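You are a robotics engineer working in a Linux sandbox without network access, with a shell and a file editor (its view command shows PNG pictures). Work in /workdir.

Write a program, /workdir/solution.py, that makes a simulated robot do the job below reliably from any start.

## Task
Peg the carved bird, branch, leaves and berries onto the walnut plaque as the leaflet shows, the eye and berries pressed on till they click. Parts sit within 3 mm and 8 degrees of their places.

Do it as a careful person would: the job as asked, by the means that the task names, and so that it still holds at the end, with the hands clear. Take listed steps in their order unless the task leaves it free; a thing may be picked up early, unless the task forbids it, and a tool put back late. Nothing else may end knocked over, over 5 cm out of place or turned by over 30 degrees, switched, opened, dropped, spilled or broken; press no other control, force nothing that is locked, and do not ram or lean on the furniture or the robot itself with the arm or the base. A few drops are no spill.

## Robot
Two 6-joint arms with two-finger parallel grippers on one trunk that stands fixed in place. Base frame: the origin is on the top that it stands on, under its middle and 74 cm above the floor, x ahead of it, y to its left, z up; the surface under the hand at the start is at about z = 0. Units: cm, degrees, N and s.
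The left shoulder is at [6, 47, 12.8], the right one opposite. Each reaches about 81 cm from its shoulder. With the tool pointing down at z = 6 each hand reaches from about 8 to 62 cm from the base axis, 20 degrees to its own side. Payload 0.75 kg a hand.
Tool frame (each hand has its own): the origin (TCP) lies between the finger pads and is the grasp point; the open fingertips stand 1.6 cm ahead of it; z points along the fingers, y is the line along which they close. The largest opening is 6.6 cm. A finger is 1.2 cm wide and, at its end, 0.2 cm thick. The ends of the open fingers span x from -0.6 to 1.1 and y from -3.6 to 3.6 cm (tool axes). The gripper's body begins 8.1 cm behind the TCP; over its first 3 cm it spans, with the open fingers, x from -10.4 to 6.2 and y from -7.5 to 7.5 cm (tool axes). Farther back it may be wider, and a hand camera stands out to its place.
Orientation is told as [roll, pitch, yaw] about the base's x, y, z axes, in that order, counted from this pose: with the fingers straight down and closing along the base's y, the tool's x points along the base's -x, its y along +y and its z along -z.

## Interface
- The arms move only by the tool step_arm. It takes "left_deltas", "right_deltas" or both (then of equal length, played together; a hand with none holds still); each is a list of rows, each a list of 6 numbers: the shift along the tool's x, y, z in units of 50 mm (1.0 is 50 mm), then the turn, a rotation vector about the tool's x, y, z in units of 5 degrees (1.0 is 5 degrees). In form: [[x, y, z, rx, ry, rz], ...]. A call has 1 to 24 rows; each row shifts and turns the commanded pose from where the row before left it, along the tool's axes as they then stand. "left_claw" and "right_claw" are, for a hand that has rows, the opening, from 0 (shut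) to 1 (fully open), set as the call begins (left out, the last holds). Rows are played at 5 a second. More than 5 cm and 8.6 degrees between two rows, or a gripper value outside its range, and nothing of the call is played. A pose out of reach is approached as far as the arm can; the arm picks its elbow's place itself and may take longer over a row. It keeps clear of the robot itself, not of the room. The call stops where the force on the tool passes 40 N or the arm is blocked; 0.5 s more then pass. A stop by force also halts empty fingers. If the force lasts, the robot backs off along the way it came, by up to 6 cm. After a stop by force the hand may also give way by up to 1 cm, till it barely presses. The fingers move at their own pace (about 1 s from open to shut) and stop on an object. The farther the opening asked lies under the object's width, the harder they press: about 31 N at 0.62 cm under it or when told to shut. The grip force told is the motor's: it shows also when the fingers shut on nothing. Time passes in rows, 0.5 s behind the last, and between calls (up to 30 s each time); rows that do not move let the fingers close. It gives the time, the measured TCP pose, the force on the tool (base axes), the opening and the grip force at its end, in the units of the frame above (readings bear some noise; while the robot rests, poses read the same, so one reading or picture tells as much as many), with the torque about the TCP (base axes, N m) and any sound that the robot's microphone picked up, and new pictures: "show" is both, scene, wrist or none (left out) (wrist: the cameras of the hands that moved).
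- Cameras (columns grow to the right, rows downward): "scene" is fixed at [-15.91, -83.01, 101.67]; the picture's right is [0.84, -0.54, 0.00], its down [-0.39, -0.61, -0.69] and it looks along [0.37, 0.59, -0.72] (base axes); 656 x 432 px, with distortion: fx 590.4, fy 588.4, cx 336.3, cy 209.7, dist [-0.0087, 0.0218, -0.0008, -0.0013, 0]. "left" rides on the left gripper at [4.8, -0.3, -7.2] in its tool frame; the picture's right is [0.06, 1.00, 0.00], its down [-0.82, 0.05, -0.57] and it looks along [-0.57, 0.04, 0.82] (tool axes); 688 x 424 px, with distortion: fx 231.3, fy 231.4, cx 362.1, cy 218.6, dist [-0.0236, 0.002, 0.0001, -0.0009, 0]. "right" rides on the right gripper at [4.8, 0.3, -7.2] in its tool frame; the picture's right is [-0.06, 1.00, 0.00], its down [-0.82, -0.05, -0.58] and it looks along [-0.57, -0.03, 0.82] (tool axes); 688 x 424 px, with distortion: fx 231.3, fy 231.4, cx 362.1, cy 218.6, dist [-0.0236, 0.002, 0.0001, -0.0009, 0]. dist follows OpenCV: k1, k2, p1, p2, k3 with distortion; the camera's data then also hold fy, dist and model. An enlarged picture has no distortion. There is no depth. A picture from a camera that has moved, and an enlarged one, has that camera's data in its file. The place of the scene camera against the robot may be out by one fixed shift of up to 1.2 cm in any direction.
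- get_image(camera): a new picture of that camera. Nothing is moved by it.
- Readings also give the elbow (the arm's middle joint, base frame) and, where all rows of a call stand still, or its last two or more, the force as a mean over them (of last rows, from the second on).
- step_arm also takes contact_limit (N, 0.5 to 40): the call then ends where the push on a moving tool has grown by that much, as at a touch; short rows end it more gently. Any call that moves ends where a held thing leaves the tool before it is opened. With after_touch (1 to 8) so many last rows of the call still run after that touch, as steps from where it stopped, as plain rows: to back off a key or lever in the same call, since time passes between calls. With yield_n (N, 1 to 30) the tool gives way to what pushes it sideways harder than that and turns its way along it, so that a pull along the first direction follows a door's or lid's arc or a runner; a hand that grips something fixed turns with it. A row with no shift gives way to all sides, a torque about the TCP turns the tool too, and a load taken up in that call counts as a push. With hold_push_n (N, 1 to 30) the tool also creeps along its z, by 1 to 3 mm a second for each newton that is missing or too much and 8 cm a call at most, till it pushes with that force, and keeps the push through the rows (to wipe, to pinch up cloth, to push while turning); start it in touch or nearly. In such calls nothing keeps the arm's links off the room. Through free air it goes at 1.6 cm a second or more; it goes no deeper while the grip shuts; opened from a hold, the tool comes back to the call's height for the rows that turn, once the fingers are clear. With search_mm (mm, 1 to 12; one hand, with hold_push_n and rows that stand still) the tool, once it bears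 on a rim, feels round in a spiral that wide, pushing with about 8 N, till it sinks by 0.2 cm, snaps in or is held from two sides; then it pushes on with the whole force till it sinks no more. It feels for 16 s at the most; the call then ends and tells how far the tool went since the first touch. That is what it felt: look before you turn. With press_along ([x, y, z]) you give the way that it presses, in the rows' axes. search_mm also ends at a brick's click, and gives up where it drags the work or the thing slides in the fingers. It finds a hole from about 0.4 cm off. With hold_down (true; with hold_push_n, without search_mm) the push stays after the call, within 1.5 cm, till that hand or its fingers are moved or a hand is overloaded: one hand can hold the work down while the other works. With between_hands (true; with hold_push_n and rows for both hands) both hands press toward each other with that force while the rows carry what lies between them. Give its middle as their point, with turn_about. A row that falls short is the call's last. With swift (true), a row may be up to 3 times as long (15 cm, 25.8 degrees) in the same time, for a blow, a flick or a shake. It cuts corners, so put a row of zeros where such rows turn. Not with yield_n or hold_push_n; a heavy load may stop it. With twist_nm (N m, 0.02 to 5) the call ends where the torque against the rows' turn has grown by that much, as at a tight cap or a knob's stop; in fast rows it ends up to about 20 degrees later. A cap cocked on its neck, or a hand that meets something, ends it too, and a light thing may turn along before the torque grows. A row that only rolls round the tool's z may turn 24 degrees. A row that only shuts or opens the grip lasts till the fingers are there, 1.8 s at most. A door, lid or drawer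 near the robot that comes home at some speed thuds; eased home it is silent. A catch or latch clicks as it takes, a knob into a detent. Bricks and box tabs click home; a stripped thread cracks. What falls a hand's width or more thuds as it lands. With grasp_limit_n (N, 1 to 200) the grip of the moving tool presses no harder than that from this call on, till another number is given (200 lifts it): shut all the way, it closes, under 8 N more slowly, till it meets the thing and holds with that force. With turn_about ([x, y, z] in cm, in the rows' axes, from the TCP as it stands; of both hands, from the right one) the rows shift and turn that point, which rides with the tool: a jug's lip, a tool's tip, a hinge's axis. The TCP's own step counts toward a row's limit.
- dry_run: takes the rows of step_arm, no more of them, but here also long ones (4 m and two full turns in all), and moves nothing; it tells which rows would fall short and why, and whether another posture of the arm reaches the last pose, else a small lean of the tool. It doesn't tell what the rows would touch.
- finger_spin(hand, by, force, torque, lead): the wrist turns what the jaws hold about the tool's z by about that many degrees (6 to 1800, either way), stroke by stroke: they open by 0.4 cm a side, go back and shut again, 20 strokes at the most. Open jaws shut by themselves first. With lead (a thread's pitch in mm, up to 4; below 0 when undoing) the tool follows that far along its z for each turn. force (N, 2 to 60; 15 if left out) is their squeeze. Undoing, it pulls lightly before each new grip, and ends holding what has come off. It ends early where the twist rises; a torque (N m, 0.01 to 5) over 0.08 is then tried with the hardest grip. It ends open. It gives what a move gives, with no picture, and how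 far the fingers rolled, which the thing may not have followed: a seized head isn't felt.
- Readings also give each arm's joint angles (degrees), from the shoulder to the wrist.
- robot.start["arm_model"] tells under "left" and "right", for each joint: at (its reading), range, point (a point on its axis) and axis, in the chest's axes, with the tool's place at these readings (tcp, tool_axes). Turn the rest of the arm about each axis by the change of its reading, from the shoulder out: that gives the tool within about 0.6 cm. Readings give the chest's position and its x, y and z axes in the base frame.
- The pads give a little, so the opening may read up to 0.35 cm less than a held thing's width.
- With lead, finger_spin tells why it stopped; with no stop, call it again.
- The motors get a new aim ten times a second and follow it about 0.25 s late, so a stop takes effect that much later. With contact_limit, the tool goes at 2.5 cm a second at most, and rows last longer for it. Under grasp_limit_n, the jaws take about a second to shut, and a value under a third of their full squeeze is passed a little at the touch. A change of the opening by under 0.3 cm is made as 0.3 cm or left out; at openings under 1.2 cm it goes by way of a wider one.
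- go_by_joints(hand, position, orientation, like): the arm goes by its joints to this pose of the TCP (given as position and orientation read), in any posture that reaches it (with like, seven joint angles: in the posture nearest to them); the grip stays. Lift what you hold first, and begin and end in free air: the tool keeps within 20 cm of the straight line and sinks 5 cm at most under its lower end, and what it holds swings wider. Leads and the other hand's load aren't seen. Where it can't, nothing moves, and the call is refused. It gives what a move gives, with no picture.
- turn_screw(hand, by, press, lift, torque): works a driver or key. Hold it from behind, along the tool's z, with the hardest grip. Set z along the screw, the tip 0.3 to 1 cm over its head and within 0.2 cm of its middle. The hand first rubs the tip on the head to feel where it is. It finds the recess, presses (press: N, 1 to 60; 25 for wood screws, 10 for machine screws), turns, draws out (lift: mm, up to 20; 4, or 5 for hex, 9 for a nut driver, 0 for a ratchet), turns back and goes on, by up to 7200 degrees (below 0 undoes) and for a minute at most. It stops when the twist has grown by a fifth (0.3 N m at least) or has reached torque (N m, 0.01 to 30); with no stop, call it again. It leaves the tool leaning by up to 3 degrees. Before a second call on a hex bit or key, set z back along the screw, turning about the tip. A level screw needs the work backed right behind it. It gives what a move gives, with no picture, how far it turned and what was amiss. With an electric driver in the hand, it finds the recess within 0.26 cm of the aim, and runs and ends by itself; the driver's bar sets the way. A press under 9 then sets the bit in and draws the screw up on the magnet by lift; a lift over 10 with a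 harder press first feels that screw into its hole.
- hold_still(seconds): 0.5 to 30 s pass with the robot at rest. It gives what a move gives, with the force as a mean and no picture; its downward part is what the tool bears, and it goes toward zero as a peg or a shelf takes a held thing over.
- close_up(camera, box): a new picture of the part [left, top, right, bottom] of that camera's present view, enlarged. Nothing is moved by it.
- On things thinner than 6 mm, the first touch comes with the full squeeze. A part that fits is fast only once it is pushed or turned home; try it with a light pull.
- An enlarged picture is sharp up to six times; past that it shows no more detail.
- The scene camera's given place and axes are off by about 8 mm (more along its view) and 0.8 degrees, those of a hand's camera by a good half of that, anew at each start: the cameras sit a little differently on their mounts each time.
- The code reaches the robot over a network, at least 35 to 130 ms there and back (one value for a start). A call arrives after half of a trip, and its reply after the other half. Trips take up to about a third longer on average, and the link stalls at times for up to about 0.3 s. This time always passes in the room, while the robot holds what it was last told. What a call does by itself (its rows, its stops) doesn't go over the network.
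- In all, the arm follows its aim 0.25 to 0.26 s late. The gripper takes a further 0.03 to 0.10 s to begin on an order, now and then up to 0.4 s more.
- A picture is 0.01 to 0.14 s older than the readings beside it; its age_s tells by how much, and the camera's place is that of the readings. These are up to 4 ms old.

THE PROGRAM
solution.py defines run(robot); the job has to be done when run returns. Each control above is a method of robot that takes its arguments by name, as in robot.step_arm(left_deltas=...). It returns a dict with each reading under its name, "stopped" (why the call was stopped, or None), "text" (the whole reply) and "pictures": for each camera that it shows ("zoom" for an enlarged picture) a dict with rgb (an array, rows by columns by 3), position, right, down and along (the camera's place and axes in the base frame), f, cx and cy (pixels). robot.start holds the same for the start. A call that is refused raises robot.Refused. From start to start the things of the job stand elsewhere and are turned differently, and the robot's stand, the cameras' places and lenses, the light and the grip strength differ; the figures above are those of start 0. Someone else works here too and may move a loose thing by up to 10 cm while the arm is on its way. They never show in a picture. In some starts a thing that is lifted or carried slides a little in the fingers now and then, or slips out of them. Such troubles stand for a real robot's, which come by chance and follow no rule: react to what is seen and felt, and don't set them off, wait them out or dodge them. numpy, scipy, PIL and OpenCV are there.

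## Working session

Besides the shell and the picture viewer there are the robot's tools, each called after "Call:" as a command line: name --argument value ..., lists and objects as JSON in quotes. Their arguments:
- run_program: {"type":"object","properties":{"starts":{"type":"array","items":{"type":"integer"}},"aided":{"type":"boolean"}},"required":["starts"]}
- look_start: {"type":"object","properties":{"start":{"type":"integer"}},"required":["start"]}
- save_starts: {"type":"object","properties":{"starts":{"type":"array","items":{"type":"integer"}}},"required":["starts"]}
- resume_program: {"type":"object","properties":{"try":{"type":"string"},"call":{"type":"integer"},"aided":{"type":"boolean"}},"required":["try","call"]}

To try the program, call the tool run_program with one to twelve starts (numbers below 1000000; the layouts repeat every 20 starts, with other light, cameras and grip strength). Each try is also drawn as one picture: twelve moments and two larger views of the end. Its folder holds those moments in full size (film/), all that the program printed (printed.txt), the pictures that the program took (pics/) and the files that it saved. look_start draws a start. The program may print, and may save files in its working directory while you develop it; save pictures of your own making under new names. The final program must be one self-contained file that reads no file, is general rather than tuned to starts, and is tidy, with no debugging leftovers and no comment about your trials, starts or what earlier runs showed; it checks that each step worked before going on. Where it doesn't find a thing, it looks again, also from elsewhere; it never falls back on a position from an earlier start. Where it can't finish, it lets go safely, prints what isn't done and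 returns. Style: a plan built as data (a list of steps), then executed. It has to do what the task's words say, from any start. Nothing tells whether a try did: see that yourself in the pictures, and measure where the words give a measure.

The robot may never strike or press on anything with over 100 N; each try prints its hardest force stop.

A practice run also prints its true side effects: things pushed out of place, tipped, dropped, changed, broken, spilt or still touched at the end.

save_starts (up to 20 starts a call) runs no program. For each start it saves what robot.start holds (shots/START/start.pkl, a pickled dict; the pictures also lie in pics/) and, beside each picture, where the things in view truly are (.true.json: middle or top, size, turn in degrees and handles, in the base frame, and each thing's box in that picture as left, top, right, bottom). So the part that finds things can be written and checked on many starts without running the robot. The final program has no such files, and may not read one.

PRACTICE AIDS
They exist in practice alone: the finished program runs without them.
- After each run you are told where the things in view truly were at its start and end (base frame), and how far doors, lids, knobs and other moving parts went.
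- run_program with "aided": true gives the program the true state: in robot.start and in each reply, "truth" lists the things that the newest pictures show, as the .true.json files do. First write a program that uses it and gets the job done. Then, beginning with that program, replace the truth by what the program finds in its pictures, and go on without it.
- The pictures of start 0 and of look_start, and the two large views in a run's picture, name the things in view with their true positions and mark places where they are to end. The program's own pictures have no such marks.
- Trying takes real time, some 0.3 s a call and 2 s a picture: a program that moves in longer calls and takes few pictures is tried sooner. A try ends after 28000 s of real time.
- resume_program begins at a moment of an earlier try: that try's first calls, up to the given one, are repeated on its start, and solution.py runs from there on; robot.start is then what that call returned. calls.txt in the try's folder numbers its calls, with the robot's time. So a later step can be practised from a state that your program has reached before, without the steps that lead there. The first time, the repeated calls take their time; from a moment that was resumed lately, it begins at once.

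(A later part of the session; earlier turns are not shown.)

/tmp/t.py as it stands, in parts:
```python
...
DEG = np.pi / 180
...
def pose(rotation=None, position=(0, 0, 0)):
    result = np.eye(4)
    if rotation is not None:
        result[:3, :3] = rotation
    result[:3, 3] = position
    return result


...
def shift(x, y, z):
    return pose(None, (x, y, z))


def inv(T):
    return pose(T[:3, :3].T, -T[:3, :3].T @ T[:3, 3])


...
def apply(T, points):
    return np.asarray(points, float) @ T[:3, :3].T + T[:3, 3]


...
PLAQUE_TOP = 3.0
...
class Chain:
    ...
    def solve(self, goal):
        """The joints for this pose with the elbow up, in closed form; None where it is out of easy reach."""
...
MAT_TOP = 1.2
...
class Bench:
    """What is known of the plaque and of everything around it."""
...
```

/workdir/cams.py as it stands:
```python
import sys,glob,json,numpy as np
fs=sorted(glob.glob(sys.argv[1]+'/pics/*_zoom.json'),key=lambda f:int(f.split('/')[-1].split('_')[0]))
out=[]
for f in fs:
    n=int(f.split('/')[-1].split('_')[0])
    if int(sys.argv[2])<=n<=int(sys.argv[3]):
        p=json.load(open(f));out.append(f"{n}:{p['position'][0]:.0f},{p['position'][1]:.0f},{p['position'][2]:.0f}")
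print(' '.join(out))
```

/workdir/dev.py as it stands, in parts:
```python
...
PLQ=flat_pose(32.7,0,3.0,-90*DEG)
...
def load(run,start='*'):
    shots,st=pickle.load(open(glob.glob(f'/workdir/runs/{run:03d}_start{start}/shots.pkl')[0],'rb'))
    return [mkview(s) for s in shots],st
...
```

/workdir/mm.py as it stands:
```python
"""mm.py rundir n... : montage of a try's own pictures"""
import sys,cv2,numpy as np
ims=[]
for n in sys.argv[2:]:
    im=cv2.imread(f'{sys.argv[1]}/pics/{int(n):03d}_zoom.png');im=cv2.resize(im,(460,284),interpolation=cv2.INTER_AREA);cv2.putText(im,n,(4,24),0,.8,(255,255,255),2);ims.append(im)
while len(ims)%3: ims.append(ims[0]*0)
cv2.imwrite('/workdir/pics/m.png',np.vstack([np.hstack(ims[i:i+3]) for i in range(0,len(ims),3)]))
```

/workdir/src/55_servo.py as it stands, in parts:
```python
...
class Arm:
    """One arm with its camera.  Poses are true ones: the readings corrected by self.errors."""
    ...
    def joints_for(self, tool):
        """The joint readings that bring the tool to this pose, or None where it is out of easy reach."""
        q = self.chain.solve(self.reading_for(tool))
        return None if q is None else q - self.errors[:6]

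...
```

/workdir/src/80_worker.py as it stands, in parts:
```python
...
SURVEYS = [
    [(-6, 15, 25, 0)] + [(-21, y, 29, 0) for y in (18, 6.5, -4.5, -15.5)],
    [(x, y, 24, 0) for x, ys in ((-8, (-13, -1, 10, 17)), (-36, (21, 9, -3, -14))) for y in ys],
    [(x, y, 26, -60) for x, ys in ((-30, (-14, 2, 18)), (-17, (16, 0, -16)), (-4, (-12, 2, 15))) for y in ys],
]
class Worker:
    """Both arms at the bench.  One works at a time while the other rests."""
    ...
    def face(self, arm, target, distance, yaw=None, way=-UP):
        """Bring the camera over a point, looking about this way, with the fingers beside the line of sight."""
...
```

View /workdir/pics/m.png

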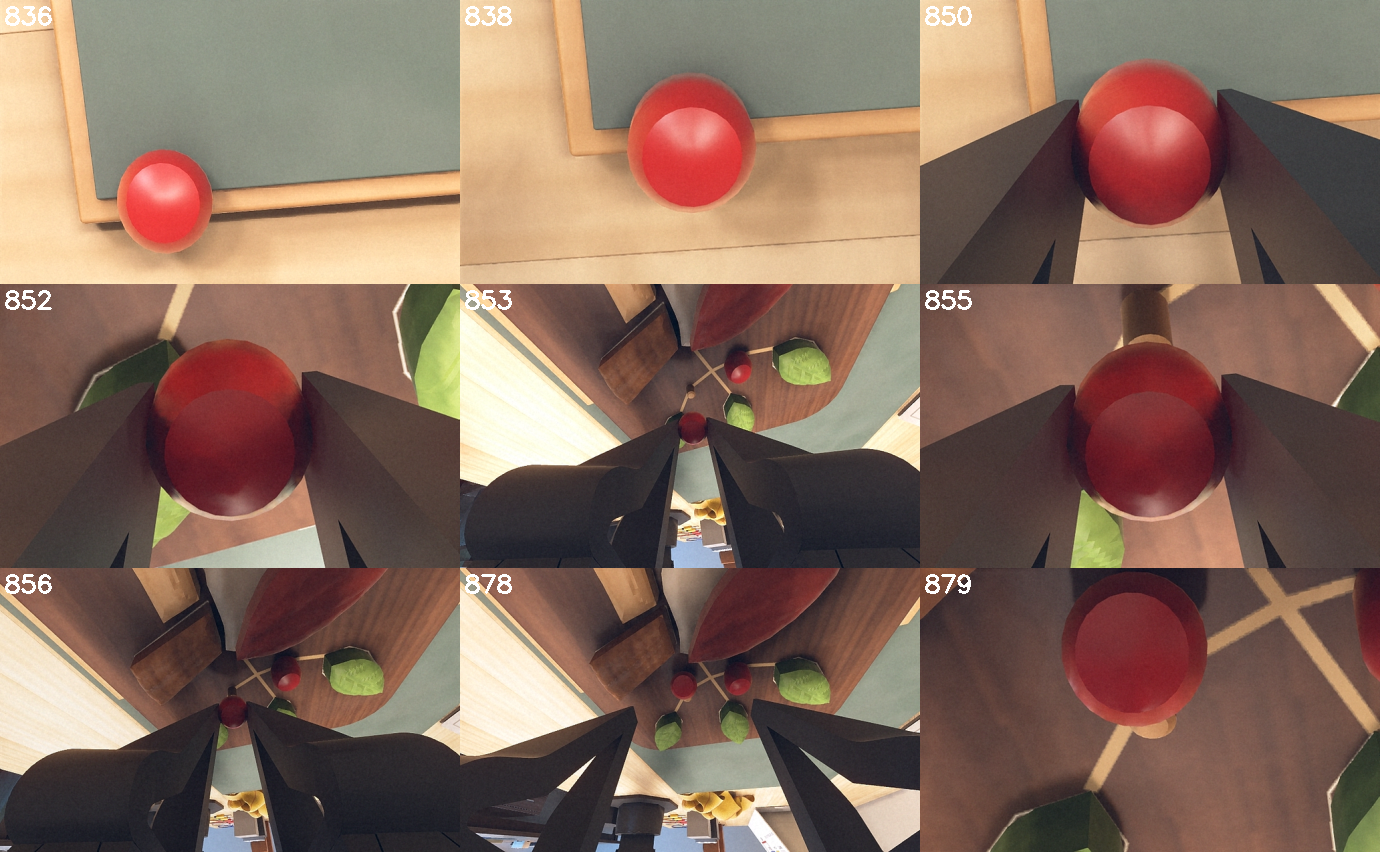

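```bash
cd /workdir && cat src/50_arm.py; python cams.py runs/049_start114 440 2000; tail -22 runs/049_start114/calls.txt | tr '\n' ';'; cat devtools.py | head -60; cat e11.py
```

```text
# -------------------------------------------------------------------------------------- the arms

JOINTS = [0, 1, 3, 4, 5, 6]
SIDE_BOUND = 57.0           # beyond this y stand a wall on the left and other people's things on the right
ELBOW_BOUNDS = (-55.0, 52.0)


class Chain:
    """Forward and inverse kinematics of an arm, as its motors read it."""

    def __init__(self, start, side):
        model, chest = start["arm_model"][side], [0, 0, start["chest position"][2]]
        self.zero = np.radians(model["at"])[JOINTS]
        self.limits = np.radians(model["range"])[JOINTS]
        self.points = np.array(model["point"])[JOINTS] + chest
        self.axes = unit(np.array(model["axis"])[JOINTS])
        rotation = Rotation.from_matrix(np.transpose(model["tool_axes"])).as_matrix()
        self.tool = pose(rotation, np.add(model["tcp"], chest))
        self.upright = self.frames(np.zeros(6))

    def frames(self, q):
        """The tool's pose, and each joint's axis and a point on it."""
        R, p, axes, points = np.eye(3), np.zeros(3), [], []
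        for axis, point, angle in zip(self.axes, self.points, q - self.zero):
            axes.append(R @ axis)
            points.append(R @ point + p)
            R = R @ turn(axis * angle)
            p = points[-1] - R @ point
        return pose(R, p) @ self.tool, np.array(axes), np.array(points)

    def forward(self, q):
        return self.frames(q)[0]

    def jacobian(self, q):
        T, axes, points = self.frames(q)
        return T, np.r_[np.cross(axes, T[:3, 3] - points).T, axes.T]

    def inverse(self, goal, q):
        """The joints next to q that give this pose, or None."""
        q = np.array(q, float)
        for _ in range(30):
            T, J = self.jacobian(q)
            error = np.r_[goal[:3, 3] - T[:3, 3], turn_vector(goal[:3, :3] @ T[:3, :3].T)]
            if abs(error).max() < 1e-5:
                return q
            step = np.linalg.solve(J.T @ J + 1e-6 * np.eye(6), J.T @ error)
            q += step / max(1, abs(step).max() / 0.5)
        return None

    def solve(self, goal):
        """The joints for this pose with the elbow up, in closed form; None where it is out of easy reach."""
        tool, axes, (_, shoulder, elbow, _, wrist, _) = self.upright
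        upper, lower = np.linalg.norm(elbow - shoulder), np.linalg.norm(wrist - elbow)
        x, y, z = goal[:3, 3] - goal[:3, 2] * (tool[2, 3] - wrist[2]) - shoulder
        span = np.sqrt(x * x + y * y + z * z)
        if not 0.3 < span / (upper + lower) < 0.985:
            return None
        waist, slope = np.arctan2(y, x), np.arccos(z / span)
        first = slope - np.arccos((upper ** 2 + span ** 2 - lower ** 2) / (2 * upper * span))
        first -= np.arcsin((elbow[0] - shoulder[0]) / upper)
        second = slope + np.arccos((lower ** 2 + span ** 2 - upper ** 2) / (2 * lower * span))
        R = (turn([0, 0, waist]) @ turn([0, second, 0])).T @ goal[:3, :3]
        q = np.array([waist, first, second - first, np.arctan2(R[1, 2], R[0, 2]), np.arccos(R[2, 2]),
                      np.arctan2(R[2, 1], -R[2, 0])]) * np.sign(axes.sum(1))
        inside = (q > self.limits[:, 0] + 8 * DEG) & (q < self.limits[:, 1] - 8 * DEG)
        elbow_y = shoulder[1] + upper * np.sin(first) * np.sin(waist)
        return q if inside.all() and q[4] > 12 * DEG and ELBOW_BOUNDS[0] < elbow_y < ELBOW_BOUNDS[1] else None


def read_tool(reply, side):
    rotation = Rotation.from_euler("xyz", reply[side + "_orientation"], degrees=True).as_matrix()
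    return pose(rotation @ np.diag([-1.0, 1, -1]), reply[side + "_position"])
441:38,9,16 442:38,9,16 444:28,-21,20 448:32,-15,13 461:32,-14,12 464:30,2,14 465:30,2,14 467:30,2,12 468:30,2,12 480:30,2,14 481:30,2,14 483:16,-12,18 485:26,-14,8 499:26,-14,7 502:28,-23,14 512:27,-20,20 514:27,-21,23 516:23,-20,14 520:26,-20,19 522:21,-14,9 540:21,-13,8 544:25,-23,14
489 558.5 s step_arm;490 559.2 s step_arm;491 560.0 s step_arm;492 560.8 s step_arm;493 561.5 s step_arm;494 562.9 s step_arm;495 564.6 s step_arm;496 564.7 s close_up;497 570.1 s step_arm;498 573.2 s step_arm;499 573.3 s close_up;500 574.9 s step_arm;501 575.8 s step_arm;502 576.5 s step_arm;503 577.3 s step_arm;504 578.0 s step_arm;505 578.8 s step_arm;506 579.5 s step_arm;507 580.3 s step_arm;508 581.2 s step_arm;509 586.8 s step_arm;510 589.6 s step_arm;import pickle,sys
np.set_printoptions(precision=2,suppress=True,linewidth=200)
SHOTS=[];TAG=[''];EXTRA={};VERBOSE=0;TRACE=0;CALLS=[0];NOW=[0]
def keep(arm,view,reply):
    CALLS[0]+=1
    p=dict(reply['pictures']['zoom']);p['rgb']=cv2.imencode('.png',p['rgb'][...,::-1])[1]
    p.update(tag=TAG[0],hand=arm.side,camera=view.camera,fingers=arm.fingers,opening=arm.opening,truth=reply.get('truth'),q=arm.q,extra=dict(EXTRA),mat=arm.mat,call=CALLS[0],fits=[])
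    view.s=p;SHOTS.append(p)
def dump(robot,**k): pickle.dump((SHOTS,dict({k:v for k,v in robot.start.items() if k!='pictures'},**k)),open('shots.pkl','wb'))
LOG=open('log.txt','w')
def log(*a): print(f'[{CALLS[0]} s{len(SHOTS)-1} {NOW[0]:.0f}s]',*[round(float(x),2) if isinstance(x,(float,np.floating)) else x for x in a],file=LOG,flush=True)
def odd(arm,reply):
    CALLS[0]+=1;NOW[0]=reply['time_s']
    ls=[l for l in reply['text'].split('\n') if l and not l.startswith(('left','right','chest','time_s','hardest','stops so','stopped in'))]
    if (ls or reply.get('stopped')) and reply['time_s']>0: log('REPLY',reply.get('stopped'),ls,np.round(arm.q/DEG) if reply.get('stopped') else '')
def trace(arm,what,error,goal=None):
    if TRACE: log('  ',what,np.round(error*10,1),'' if goal is None else np.round(turn_vector(goal[:3,:3]@arm.tool[:3,:3].T)/DEG,1),arm.force,'lag',np.round((arm.aim-arm.q)/DEG,1))
def tw(T): x=twist(T);return f'{np.round(x[:3]*10,1)}mm {np.round(x[3:]/DEG,1)}deg'
def where(kind,T): return f'{kind.name} at {np.round(apply(T,kind.shape.middle),1)} yaw {np.arctan2(T[1,0],T[0,0])/DEG:.0f} tilt {tilt_of(T)/DEG:.0f}'
def mark(view,kind,T,prior=None): view.s["prior"]=prior;view.s['fits'].append((kind if isinstance(kind,str) else kind.name,T))
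_run=run
def run(robot):
    try: _run(robot)
    finally: dump(robot)
```

```bash
cd /workdir && cat dev.py | head -40; ls shots | tr '\n' ' '; cat runs/049_start114/pics/544_zoom.json; cat src/10_geometry.py | head -60
```

```text
import glob,pickle,sys,time
for _f in sorted(glob.glob('/workdir/src/*.py')): exec(compile(open(_f).read(),_f,'exec'))
from scipy.optimize import least_squares
np.set_printoptions(precision=3,suppress=True,linewidth=200)
VERBOSE=0
def log(*a): print(*a)
PLQ=flat_pose(32.7,0,3.0,-90*DEG)
def mkview(s):
    p=dict(s);p['rgb']=cv2.imdecode(s['rgb'],1)[...,::-1];v=View(p);v.s=s;v.tag=s.get('tag');v.hand=s.get('hand')
    if 'mat' in s: v.mat=s['mat']
    if 'camera' in s: v.camera=s['camera'];v.hidden=finger_mask(v,s['fingers'],s['opening'])
    return v
def load(run,start='*'):
    shots,st=pickle.load(open(glob.glob(f'/workdir/runs/{run:03d}_start{start}/shots.pkl')[0],'rb'))
    return [mkview(s) for s in shots],st
def bgr(v): return np.ascontiguousarray(v.rgb[...,::-1].astype('u1'))
def mont(ims,cols,w=None,out='/workdir/pics/m.png'):
    if w: ims=[cv2.resize(i,(w,int(i.shape[0]*w/i.shape[1])),interpolation=cv2.INTER_AREA) for i in ims]
    h=max(i.shape[0] for i in ims);w=max(i.shape[1] for i in ims)
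    ims=[np.pad(i,((0,h-i.shape[0]),(0,w-i.shape[1]),(0,0))) for i in ims]
    while len(ims)%cols: ims.append(ims[0]*0)
    cv2.imwrite(out,np.vstack([np.hstack(ims[r:r+cols]) for r in range(0,len(ims),cols)]))
def dots(im,px,c=(0,255,255),k=1,r=1):
    for u in px:
        if np.isfinite(u).all() and abs(u).max()<5000: cv2.circle(im,tuple(np.rint(((u+.5)*k-.5)*16).astype(int)),int(r*16),c,-1,cv2.LINE_AA,4)
def locate(v):
    sc,P=search_plaque(v,[32.7,0],16,np.radians(np.arange(-102,-77,2)))
    T,info,sh=fit_plaque(v,inv(v.camera)@P,pose_weight(2,6*DEG));v.camera=PLQ@inv(T);return sh
NAMES={'carved branch':BRANCH,'carved tail':TAIL,'carved bird body':BODY,'carved wing':WING,'carved leaf':LEAF,'eye bead':EYE,'wooden berry':BERRY}
import json
def truths(st): return [t for t in json.load(open(f'/workdir/shots/{st%20}/pics/000_scene.true.json'))['things'] if t['name'] in NAMES]
def setmat(v):
    g=lift(np.stack(np.meshgrid(np.arange(21,52,.5),np.arange(-35,35,.5)),-1),1.2);X=apply(inv(v.camera),g);px=v.project(X)
    t=sample(v.tones,px)[v.shows(px)&(X[...,2]>1)];t=t[(abs(t[:,0]+.08)<.08)&(abs(t[:,1]-.11)<.13)]
    if len(t)>30: v.mat=np.median(t,0)
def allowed(g):
    x,y=g[...,0],g[...,1];return ~((abs(x-32.7)<11)&(abs(y)<14.5))&~((x>53.5)&(abs(y+2)<24))&(np.hypot(x,y)>9)
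0 1 10 11 12 13 14 15 16 17 18 19 2 3 4 5 6 7 72 8 9 {"position": [24.85, -23.25, 13.71], "right": [0.5678, -0.8112, -0.1403], "down": [-0.823, -0.5631, -0.0752], "along": [-0.018, 0.1582, -0.9873], "f": 948.6, "cx": 325.3, "cy": 295.2, "age_s": 0.036}"""Peg the carved bird, branch, leaves and berries onto the walnut plaque.

Lengths are in cm.  A pose is a 4 x 4 matrix; a twist is a shift followed by a rotation vector.
"""
from dataclasses import dataclass
from functools import lru_cache
from itertools import islice, product

import cv2
import numpy as np
from scipy.ndimage import gaussian_filter1d
from scipy.optimize import least_squares
from scipy.spatial.transform import Rotation

DEG = np.pi / 180
UP = np.array([0.0, 0.0, 1.0])


class Setback(Exception):
    """A step did not work this time."""


class Failure(Exception):
    """The job cannot be finished."""


# ------------------------------------------------------------------------------------ geometry

def turn(vector):
    return cv2.Rodrigues(np.asarray(vector, float))[0]


def turn_vector(rotation):
    return Rotation.from_matrix(rotation).as_rotvec()


def pose(rotation=None, position=(0, 0, 0)):
    result = np.eye(4)
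    if rotation is not None:
        result[:3, :3] = rotation
    result[:3, 3] = position
    return result


def flat_pose(x, y, z, yaw):
    return pose(turn([0, 0, yaw]), (x, y, z))


def shift(x, y, z):
    return pose(None, (x, y, z))


def inv(T):
    return pose(T[:3, :3].T, -T[:3, :3].T @ T[:3, 3])


def twist(T):
    return np.r_[T[:3, 3], turn_vector(T[:3, :3])]
```

Call:
save_starts --starts '[114,116,119]'

```text
shots/114: start.pkl, pics/000_scene.true.json, pics/000_right.true.json, pics/000_left.true.json
shots/116: start.pkl, pics/000_scene.true.json, pics/000_right.true.json, pics/000_left.true.json
shots/119: start.pkl, pics/000_scene.true.json, pics/000_right.true.json, pics/000_left.true.json
```

```bash
cd /workdir && cat > t10.py <<'E'
from dev import *
st=pickle.load(open('shots/114/start.pkl','rb'))
class R: start=st
def odd(*a): pass
arm=Arm(R,'right')
print(np.degrees(arm.chain.limits))
for n in (522,540,544):
    p=json.load(open(f'runs/049_start114/pics/{n}_zoom.json'))
    C=pose(Rotation.from_matrix(np.c_[p['right'],p['down'],p['along']]).as_matrix(),p['position'])
    T=C@inv(arm.mount)
    print(n,T[:3,3],T[:3,2])
    q=arm.chain.solve(T)
    print(None if q is None else np.degrees(q))
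    for dz in (-1,-2,-2.5,-3,-4):
        q2=arm.chain.solve(shift(0,0,dz)@T);print(dz,None if q2 is None else np.degrees(q2))
E
python t10.py; python mm.py runs/049_start114 499 502 512 514 516 520 522 540 544
```

```text
Traceback (most recent call last):
  File "/workdir/t10.py", line 5, in <module>
    arm=Arm(R,'right')
  File "/workdir/src/55_servo.py", line 30, in __init__
    self.note(robot.start)
    ~~~~~~~~~^^^^^^^^^^^^^
  File "/workdir/src/55_servo.py", line 41, in note
    odd(self, reply)  #DEV
    ^^^
NameError: name 'odd' is not defined. Did you mean: 'ord'?
```

View /workdir/pics/m.png

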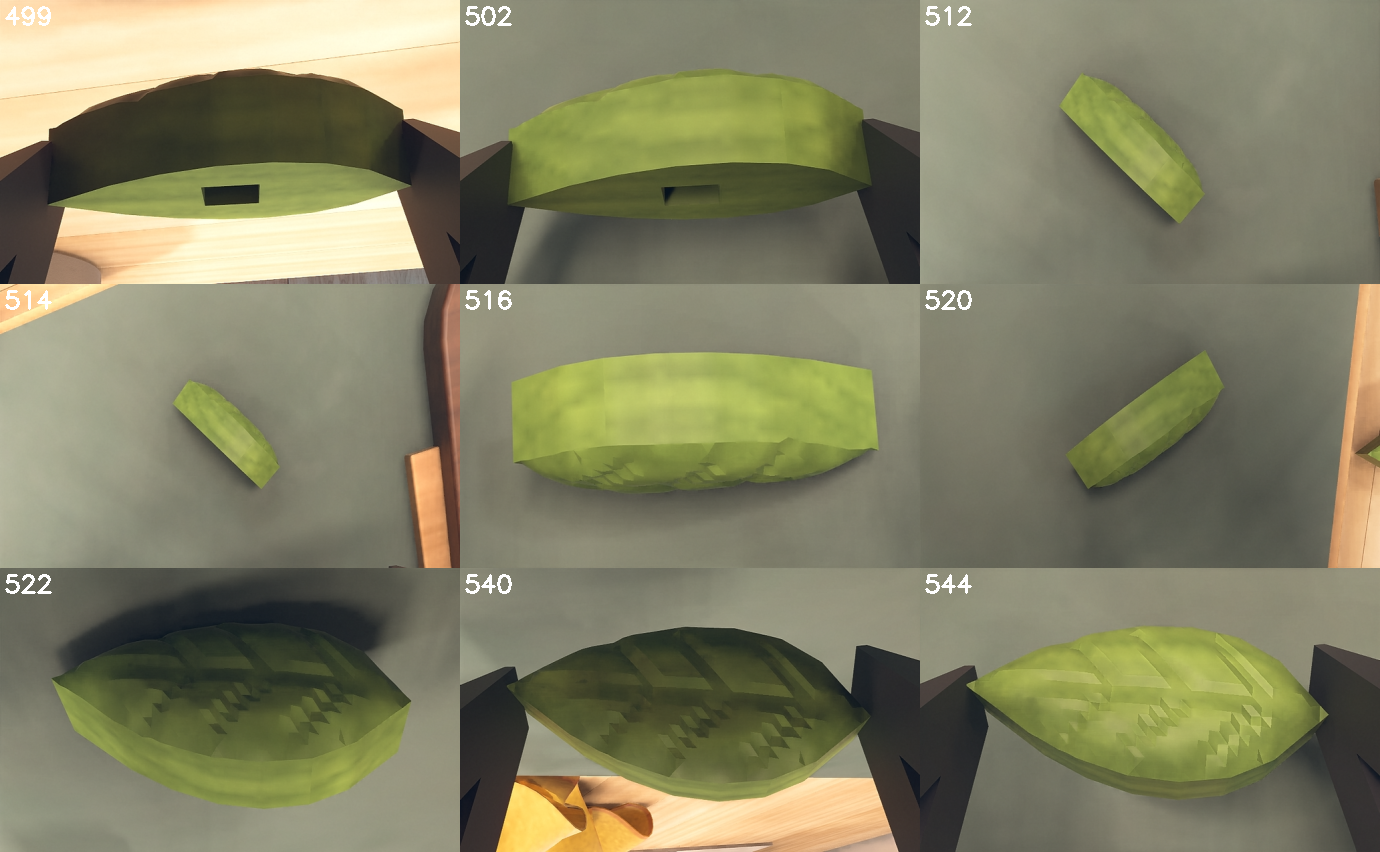

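```bash
cd /workdir && sed -i 's/^def odd(\*a): pass/import dev\ndev.odd=lambda *a:None/' t10.py && python t10.py
```

```text
[[-175.  175.]
 [-104.   70.]
 [   2.  178.]
 [-175.  175.]
 [-105.  126.]
 [-175.  175.]]
522 [ 25.13  -20.542   5.989] [ 0.378 -0.465 -0.8  ]
[ 72.065  15.378 111.846 -31.084  77.036 148.261]
-1 [ 72.065  16.554 112.399 -31.303  75.556 149.184]
-2 [ 72.065  17.778 112.89  -31.545  74.093 150.11 ]
-2.5 [ 72.065  18.407 113.111 -31.675  73.369 150.574]
-3 [ 72.065  19.047 113.317 -31.811  72.649 151.039]
-4 [ 72.065  20.36  113.681 -32.101  71.226 151.973]
540 [ 24.965 -20.4     4.908] [ 0.387 -0.465 -0.796]
[ 72.636  16.805 112.411 -31.673  75.604 149.329]
-1 [ 72.636  18.035 112.891 -31.916  74.15  150.263]
-2 [ 72.636  19.311 113.308 -32.183  72.716 151.199]
-2.5 [ 72.636  19.965 113.492 -32.326  72.007 151.669]
-3 [ 72.636  20.629 113.661 -32.474  71.303 152.139]
-4 [ 72.636  21.989 113.951 -32.787  69.914 153.083]
544 [ 24.878 -21.826   5.191] [ 0.46   0.451 -0.765]
None
-1 None
-2 None
-2.5 None
-3 [  59.056   -4.891  153.858 -130.78    12.39   -28.284]
-4 [  59.056   -2.189  154.291 -139.959   14.629  -18.847]
```

```bash
cd /workdir && python cams.py runs/049_start111 820 2000; ls runs/049_start111/film; tail -130 runs/049_start111/calls.txt | awk '{printf "%s %s %s;", $1,$2,substr($4,1,1)}'
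```

```text
821:51,-35,24 823:43,-35,24 825:31,-36,25 827:20,-36,25 830:19,7,26 832:31,8,26 834:38,8,25 836:41,8,24 839:49,36,25 841:41,36,26 843:29,36,26 845:13,21,20 847:25,4,21 849:25,4,24 852:34,-4,19 854:36,2,19 856:32,-1,19 858:44,-35,16 860:37,-35,12 874:37,-35,11 877:25,-10,13 878:25,-10,13 880:25,-10,12 881:25,-10,12 903:33,1,23 904:33,1,23 906:33,1,23 907:33,1,23 909:33,1,23 910:33,1,23 912:33,0,22 913:33,0,22 915:33,0,23 916:33,0,23 918:33,0,23 919:33,0,23 921:33,0,23 922:33,0,23 924:33,0,23 925:33,0,23 927:33,0,23 928:33,0,23
00_0s.png
01_45s.png
02_85s.png
03_114s.png
04_163s.png
05_228s.png
06_315s.png
07_437s.png
08_600s.png
09_701s.png
10_820s.png
11_950s.png
746 822.0 c;747 823.6 s;748 823.7 c;749 825.9 s;750 828.9 s;751 829.0 c;752 831.0 s;753 831.0 c;754 832.6 s;755 832.7 c;756 834.3 s;757 834.3 c;758 836.0 s;759 836.0 c;760 838.3 s;761 838.4 c;762 840.2 s;763 840.2 c;764 842.0 s;765 842.1 c;766 843.7 s;767 843.7 c;768 847.3 s;769 847.4 c;770 849.0 s;771 849.1 c;772 850.9 s;773 851.0 c;774 852.6 s;775 852.6 c;776 854.2 s;777 857.2 s;778 857.3 c;779 859.1 s;780 859.1 c;781 860.9 s;782 861.0 c;783 862.4 s;784 862.5 c;785 866.1 s;786 866.1 c;787 867.7 s;788 867.8 c;789 869.6 s;790 869.6 c;791 873.1 s;792 873.1 c;793 876.3 s;794 876.4 c;795 877.9 s;796 878.0 c;797 881.5 s;798 884.7 s;799 884.8 c;800 887.1 s;801 887.2 c;802 888.8 s;803 888.8 c;804 892.2 s;805 892.2 c;806 895.9 s;807 895.9 c;808 897.2 s;809 898.8 s;810 899.5 s;811 900.4 s;812 901.2 s;813 902.0 s;814 902.7 s;815 903.5 s;816 904.3 s;817 905.0 s;818 905.8 s;819 907.0 s;820 908.7 s;821 908.8 c;822 911.9 s;823 911.9 c;824 912.0 c;825 913.5 s;826 913.6 c;827 913.7 c;828 914.6 s;829 915.3 s;830 916.1 s;831 916.9 s;832 917.6 s;833 918.4 s;834 919.2 s;835 920.0 s;836 920.8 s;837 921.5 s;838 922.3 s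;839 923.1 s;840 923.9 s;841 924.6 s;842 925.4 s;843 926.2 s;844 927.0 s;845 928.0 s;846 930.0 s;847 931.4 s;848 934.8 s;849 934.8 c;850 935.0 c;851 936.2 s;852 936.3 c;853 936.5 c;854 937.7 s;855 937.8 c;856 938.0 c;857 939.4 s;858 939.4 c;859 939.6 c;860 940.9 s;861 940.9 c;862 941.1 c;863 942.4 s;864 942.4 c;865 942.6 c;866 943.9 s;867 943.9 c;868 944.1 c;869 945.4 s;870 945.4 c;871 945.6 c;872 946.8 s;873 946.9 c;874 947.1 c;875 950.3 s;
```

View /workdir/runs/049_start111/film.png

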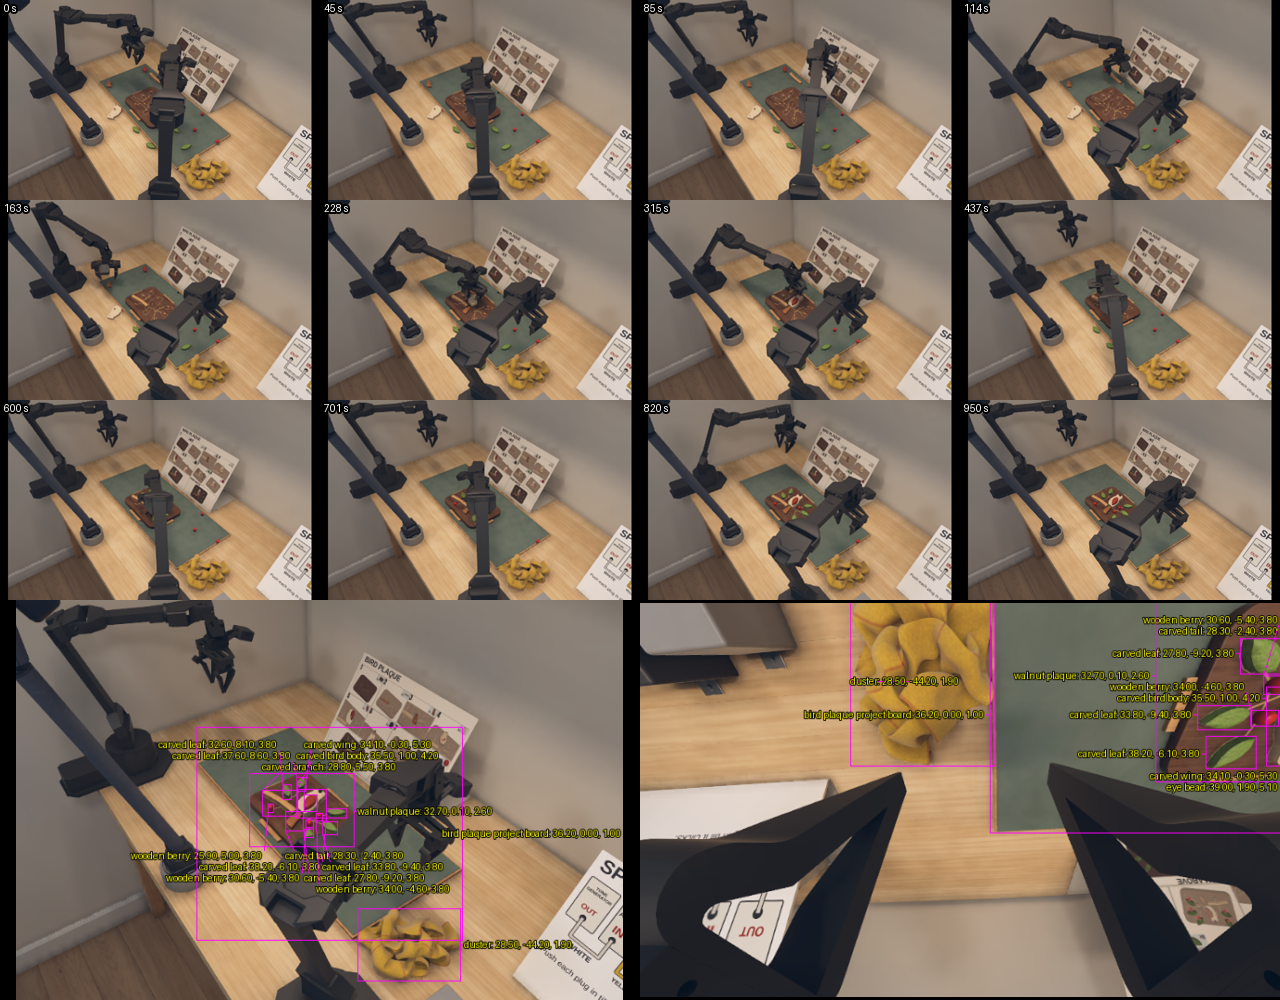

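```bash
cd /workdir && python cams.py runs/049_start111 690 846; grep -n "STOP\|REPLY s" runs/050_start111/log.txt | cut -c1-250; grep -h "blocked" runs/*/log.txt runs/*/printed.txt | cut -c1-200 | tail; cat src/60_calibration.py | head -30
```

```text
694:40,-7,25 696:42,-21,28 698:40,-21,30 700:29,-21,30 702:18,-21,30 705:39,6,25 707:46,21,30 709:39,21,30 711:28,20,30 713:17,20,31 715:20,7,25 717:32,8,25 719:39,8,25 721:41,8,24 723:49,36,25 725:41,36,25 728:29,36,26 730:14,20,20 733:20,-8,25 735:32,-8,25 737:39,-7,24 739:42,-9,23 741:51,-35,24 743:43,-36,25 745:31,-36,25 747:19,-37,25 750:25,4,20 752:26,4,24 755:33,-4,20 758:36,1,20 760:36,1,22 762:32,-1,19 764:34,-2,18 766:19,-29,27 768:35,-29,27 770:49,-33,27 772:45,-24,25 774:33,-16,27 776:17,-16,27 778:21,-3,27 780:33,-7,26 782:42,-14,24 791:39,6,25 793:45,21,30 796:39,21,31 798:27,21,31 800:16,21,31 803:40,-7,24 805:42,-20,28 807:40,-20,29 809:29,-21,29 811:18,-21,30 813:20,-8,24 815:33,-7,24 817:40,-7,24 819:43,-9,23 821:51,-35,24 823:43,-35,24 825:31,-36,25 827:20,-36,25 830:19,7,26 832:31,8,26 834:38,8,25 836:41,8,24 839:49,36,25 841:41,36,26 843:29,36,26 845:13,21,20
[127 s36 166s] REPLY stopped in row 10 (left hand): the arm was blocked (upper arm on something outside); the commanded pose is now the measured one ['the left upper arm leant on something, up to 52 N
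[128 s36 168s] REPLY stopped in row 5 (left hand): the arm was blocked (upper arm on something outside); the commanded pose is now the measured one ['the left upper arm leant on something, up to 45 N'
[129 s36 170s] REPLY stopped in row 5 (left hand): the arm was blocked (upper arm on something outside); the commanded pose is now the measured one ['the left upper arm leant on something, up to 48 N'
[130 s36 171s] REPLY stopped in row 5 (left hand): the arm was blocked (upper arm on something outside); the commanded pose is now the measured one ['the left upper arm leant on something, up to 46 N'
Setback with the berry 3: the arm was stopped (stopped in row 10 (left hand): the arm was blocked; the commanded pose is now the measured one).
Setback with the berry 3: the arm was stopped (stopped in row 4 (left hand): the arm was blocked; the commanded pose is now the measured one).
Setback with the berry 3: the arm was stopped (stopped in row 4 (left hand): the arm was blocked; the commanded pose is now the measured one).


# ------------------------------------------------------------------------------------ calibration

# Spread of an arm's errors: six joint offsets, the shift of its foot, the twist of its camera's mount.
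ERROR_SPREAD = np.r_[np.radians([0.5, 0.2, 0.2, 2, 2, 3]), 0.5, 0.2, 0.1, 0.3, 0.35, 0.6, np.radians([0.25] * 3)]
# Hand poses for looking at the plaque: shift from its middle, yaw and pitch, for the left hand.
PLAQUE_LOOKS = [(0, 3, 12, 0, 0), (0, 4, 9, -90, 0), (0, 4, 9, -170, 0), (-4, 8, 9, -60, -30), (-3, 10, 7, -70, 25),
                (-2, 6, 9, 70, 15), (-3, 3, 9, -10, -25)]


def adjust(arms, plaque, sightings):
    """Fit the arms' errors and the plaque's place to the sightings; gives the plaque's pose."""
    def residuals(x):
        place = flat_pose(x[0], x[1], PLAQUE_TOP, x[2])
        errors = dict(zip(arms, x[3:].reshape(-1, 15) * ERROR_SPREAD))
        return np.concatenate([x[3:]] + [
            whiten @ twist(inv(arm.camera_at(q, errors[arm]) @ seen) @ place) for arm, q, seen, whiten in sightings])

    start = np.concatenate([[*plaque[:2, 3], yaw_of(plaque)]] + [arm.errors / ERROR_SPREAD for arm in arms])
    x = least_squares(residuals, start, loss="soft_l1", f_scale=3, max_nfev=15).x
    for arm, errors in zip(arms, x[3:].reshape(-1, 15)):
        arm.errors = errors * ERROR_SPREAD
    return flat_pose(x[0], x[1], PLAQUE_TOP, x[2])


def sight_plaque(arm, around, span, yaws):
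    """The plaque's pose in the camera's frame and its information, or None."""
    view = arm.look()
    _, rough = search_plaque(view, around, span, yaws)
```

Call:
save_starts --starts '[111,117]'

```text
shots/111: start.pkl, pics/000_scene.true.json, pics/000_right.true.json, pics/000_left.true.json
shots/117: start.pkl, pics/000_scene.true.json, pics/000_right.true.json, pics/000_left.true.json
```

```bash
cd /workdir && cat > t11.py <<'E'
from dev import *
import dev
dev.odd=lambda *a:None
for S in (111,119,114,0):
    st=pickle.load(open(f'shots/{S}/start.pkl','rb'))
    class R: start=st
    arms=[Arm(R,s) for s in('left','right')]
    print(S,arms[0].chain.points[:2].round(1).tolist(),arms[1].chain.points[:2].round(1).tolist())
    w=Worker(arms,Bench(PLQ@shift(0,0,PLAQUE_TOP-3)))
    w.use=lambda a:None
    def fly(arm,goal,*a):
        q=arm.joints_for(goal);print('  ',arm.side,goal[:3,3].round(0),np.degrees(q).round(0))
    w.fly=fly
    for arm in arms[:1]:
      for sw in (0,1,2):
        for x,y,d,yaw in SURVEYS[sw]:
            if y<-12 and x<-15: w.face(arm,apply(w.bench.plaque,[x*arm.sign,y,MAT_TOP-PLAQUE_TOP]),d,yaw*arm.sign*DEG)
E
python t11.py; grep -n "def rest_pose" -A6 src/*.py
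```

```text
111 [[6.0, 47.0, 8.0], [6.0, 47.0, 12.8]] [[6.0, -47.0, 8.0], [6.0, -47.0, 12.8]]
   left [21. 21. 22.] [ 54.  -8. 100.   8.  93.  54.]
   left [21. 39. 17.] [ 17. -32. 131.   9.  87.  61.]
   left [17. 38. 18.] [ -7. -57. 145.  30.  87. -82.]
   left [19. 14. 19.] [68.  7. 89.  1. 94.  8.]
119 [[6.0, 47.0, 8.0], [6.0, 47.0, 12.8]] [[6.0, -47.0, 8.0], [6.0, -47.0, 12.8]]
   left [21. 21. 22.] [ 54.  -8. 100.   8.  93.  54.]
   left [21. 39. 17.] [ 17. -32. 131.   9.  86.  61.]
   left [17. 38. 18.] [ -6. -56. 145.  30.  87. -82.]
   left [19. 14. 19.] [68.  7. 89.  1. 94.  8.]
114 [[6.0, 47.0, 8.0], [6.0, 47.0, 12.8]] [[6.0, -47.0, 8.0], [6.0, -47.0, 12.8]]
   left [21. 21. 22.] [ 54.  -8. 100.   8.  93.  54.]
   left [21. 39. 17.] [ 17. -32. 131.   9.  87.  61.]
   left [17. 38. 18.] [ -7. -57. 145.  30.  87. -82.]
   left [19. 14. 19.] [68.  7. 89.  1. 94.  8.]
0 [[6.0, 47.0, 8.0], [6.0, 47.0, 12.8]] [[6.0, -47.0, 8.0], [6.0, -47.0, 12.8]]
   left [21. 21. 22.] [ 54.  -8. 100.   8.  93.  54.]
   left [21. 39. 17.] [ 17. -32. 131.   9.  87.  61.]
   left [17. 38. 18.] [ -6. -57. 145.  30.  87. -82.]
   left [19. 14. 19.] [68.  7. 89.  1. 94.  8.]
src/60_calibration.py:35:def rest_pose(arm):
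src/60_calibration.py-36-    return hand_pose([31, 38 * arm.sign, 22])
src/60_calibration.py-37-
src/60_calibration.py-38-
src/60_calibration.py-39-def find_fingers(arm):
src/60_calibration.py-40-    """Find out where the fingers stand before the camera; where they are not made out, look from elsewhere."""
src/60_calibration.py-41-    tips = np.concatenate(finger_outlines(FINGER, arm.opening))
```

```bash
cd /workdir && grep -n "Overhead(" src/*.py; cat > t12.py <<'E'
import glob,re,numpy as np
rows=[]
for f in sorted(glob.glob('runs/0[345]*/log.txt')):
    L=open(f).read().split('\n')
    for i,l in enumerate(L):
        m=re.search(r'entered (\w+)( \d)? (\(.*?\)) (\S+) \[(.*?)\]',l)
        if m:
            e=np.array(m[5].split(),float);left=float(m[4])
            nxt=next((x for x in L[i+1:] if re.search('DONE|entered|SETBACK|pressed',x)),'')
            res=re.search('DONE|entered|SETBACK|pressed',nxt)
            rows.append((m[1],left,np.hypot(*e[:2]),res and res[0],f))
for k in ('branch','tail','body','wing','leaf','eye','berry'):
    for res in ('DONE','pressed','entered','SETBACK'):
        r=[x for x in rows if x[0]==k and x[3]==res]
        if r: print(k,res,len(r),'lat',np.percentile([x[2] for x in r],[50,90,100]).round(1),'left',np.percentile([x[1] for x in r],[0,50,100]).round(2))
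for x in rows:
    if x[3]=='SETBACK' or x[2]>3.5 and x[3]!='entered': print(x)
E
python t12.py
```

```text
src/44_track.py:186:    overhead = Overhead(view, low, high, bench.floor(near) + 0.7 * kind.shape.size[2], 12 if kind.round else 6,
src/80_worker.py:87:            overhead = Overhead(view, eye - 27, eye + 27, MAT_TOP + 1.1, 6, bench.open_ground(on_plaque), bench.on_rim)
branch DONE 31 lat [0.6 1.6 1.9] left [-0.19 -0.07  0.11]
branch entered 1 lat [0.8 0.8 0.8] left [0.7 0.7 0.7]
tail DONE 30 lat [1.  1.9 2.3] left [-0.19 -0.05  0.1 ]
tail entered 5 lat [1.8 2.  2.1] left [0.29 0.83 0.86]
tail SETBACK 3 lat [1.2 1.9 2.1] left [0.46 0.62 0.71]
body DONE 29 lat [0.6 1.1 1.6] left [-0.12 -0.06  0.2 ]
body entered 5 lat [0.8 1.7 2.2] left [0.4  0.4  0.89]
wing DONE 29 lat [0.7 1.3 2.8] left [-0.13 -0.07  0.12]
wing entered 1 lat [2.1 2.1 2.1] left [0.59 0.59 0.59]
leaf DONE 140 lat [0.6 1.5 2.5] left [-0.43  0.01  0.24]
leaf entered 7 lat [2.3 5.9 6.7] left [-0.15  0.61  0.84]
leaf SETBACK 1 lat [2.2 2.2 2.2] left [0.78 0.78 0.78]
eye DONE 9 lat [0.6 1.  1. ] left [-0.13 -0.06 -0.01]
eye pressed 18 lat [0.7 1.2 1.3] left [-0.14 -0.    0.11]
eye entered 2 lat [2.6 2.8 2.8] left [0.35 0.38 0.41]
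eye SETBACK 2 lat [0.3 0.3 0.3] left [-0.14 -0.06  0.02]
berry DONE 80 lat [0.5 1.  2.3] left [-0.26 -0.03  0.44]
berry pressed 3 lat [0.5 1.2 1.4] left [-0.11 -0.04  0.25]
berry entered 2 lat [1.6 2.1 2.2] left [0.55 0.7  0.84]
berry SETBACK 1 lat [1.6 1.6 1.6] left [-0.41 -0.41 -0.41]
('eye', -0.14, np.float64(0.223606797749979), 'SETBACK', 'runs/033_start14/log.txt')
('eye', 0.02, np.float64(0.31622776601683794), 'SETBACK', 'runs/033_start14/log.txt')
('tail', 0.62, np.float64(2.1095023109728985), 'SETBACK', 'runs/035_start22/log.txt')
('tail', 0.46, np.float64(1.2041594578792294), 'SETBACK', 'runs/035_start22/log.txt')
('tail', 0.71, np.float64(0.7071067811865475), 'SETBACK', 'runs/035_start22/log.txt')
('berry', -0.41, np.float64(1.5811388300841898), 'SETBACK', 'runs/036_start58/log.txt')
('leaf', 0.78, np.float64(2.193171219946131), 'SETBACK', 'runs/050_start119/log.txt')
```

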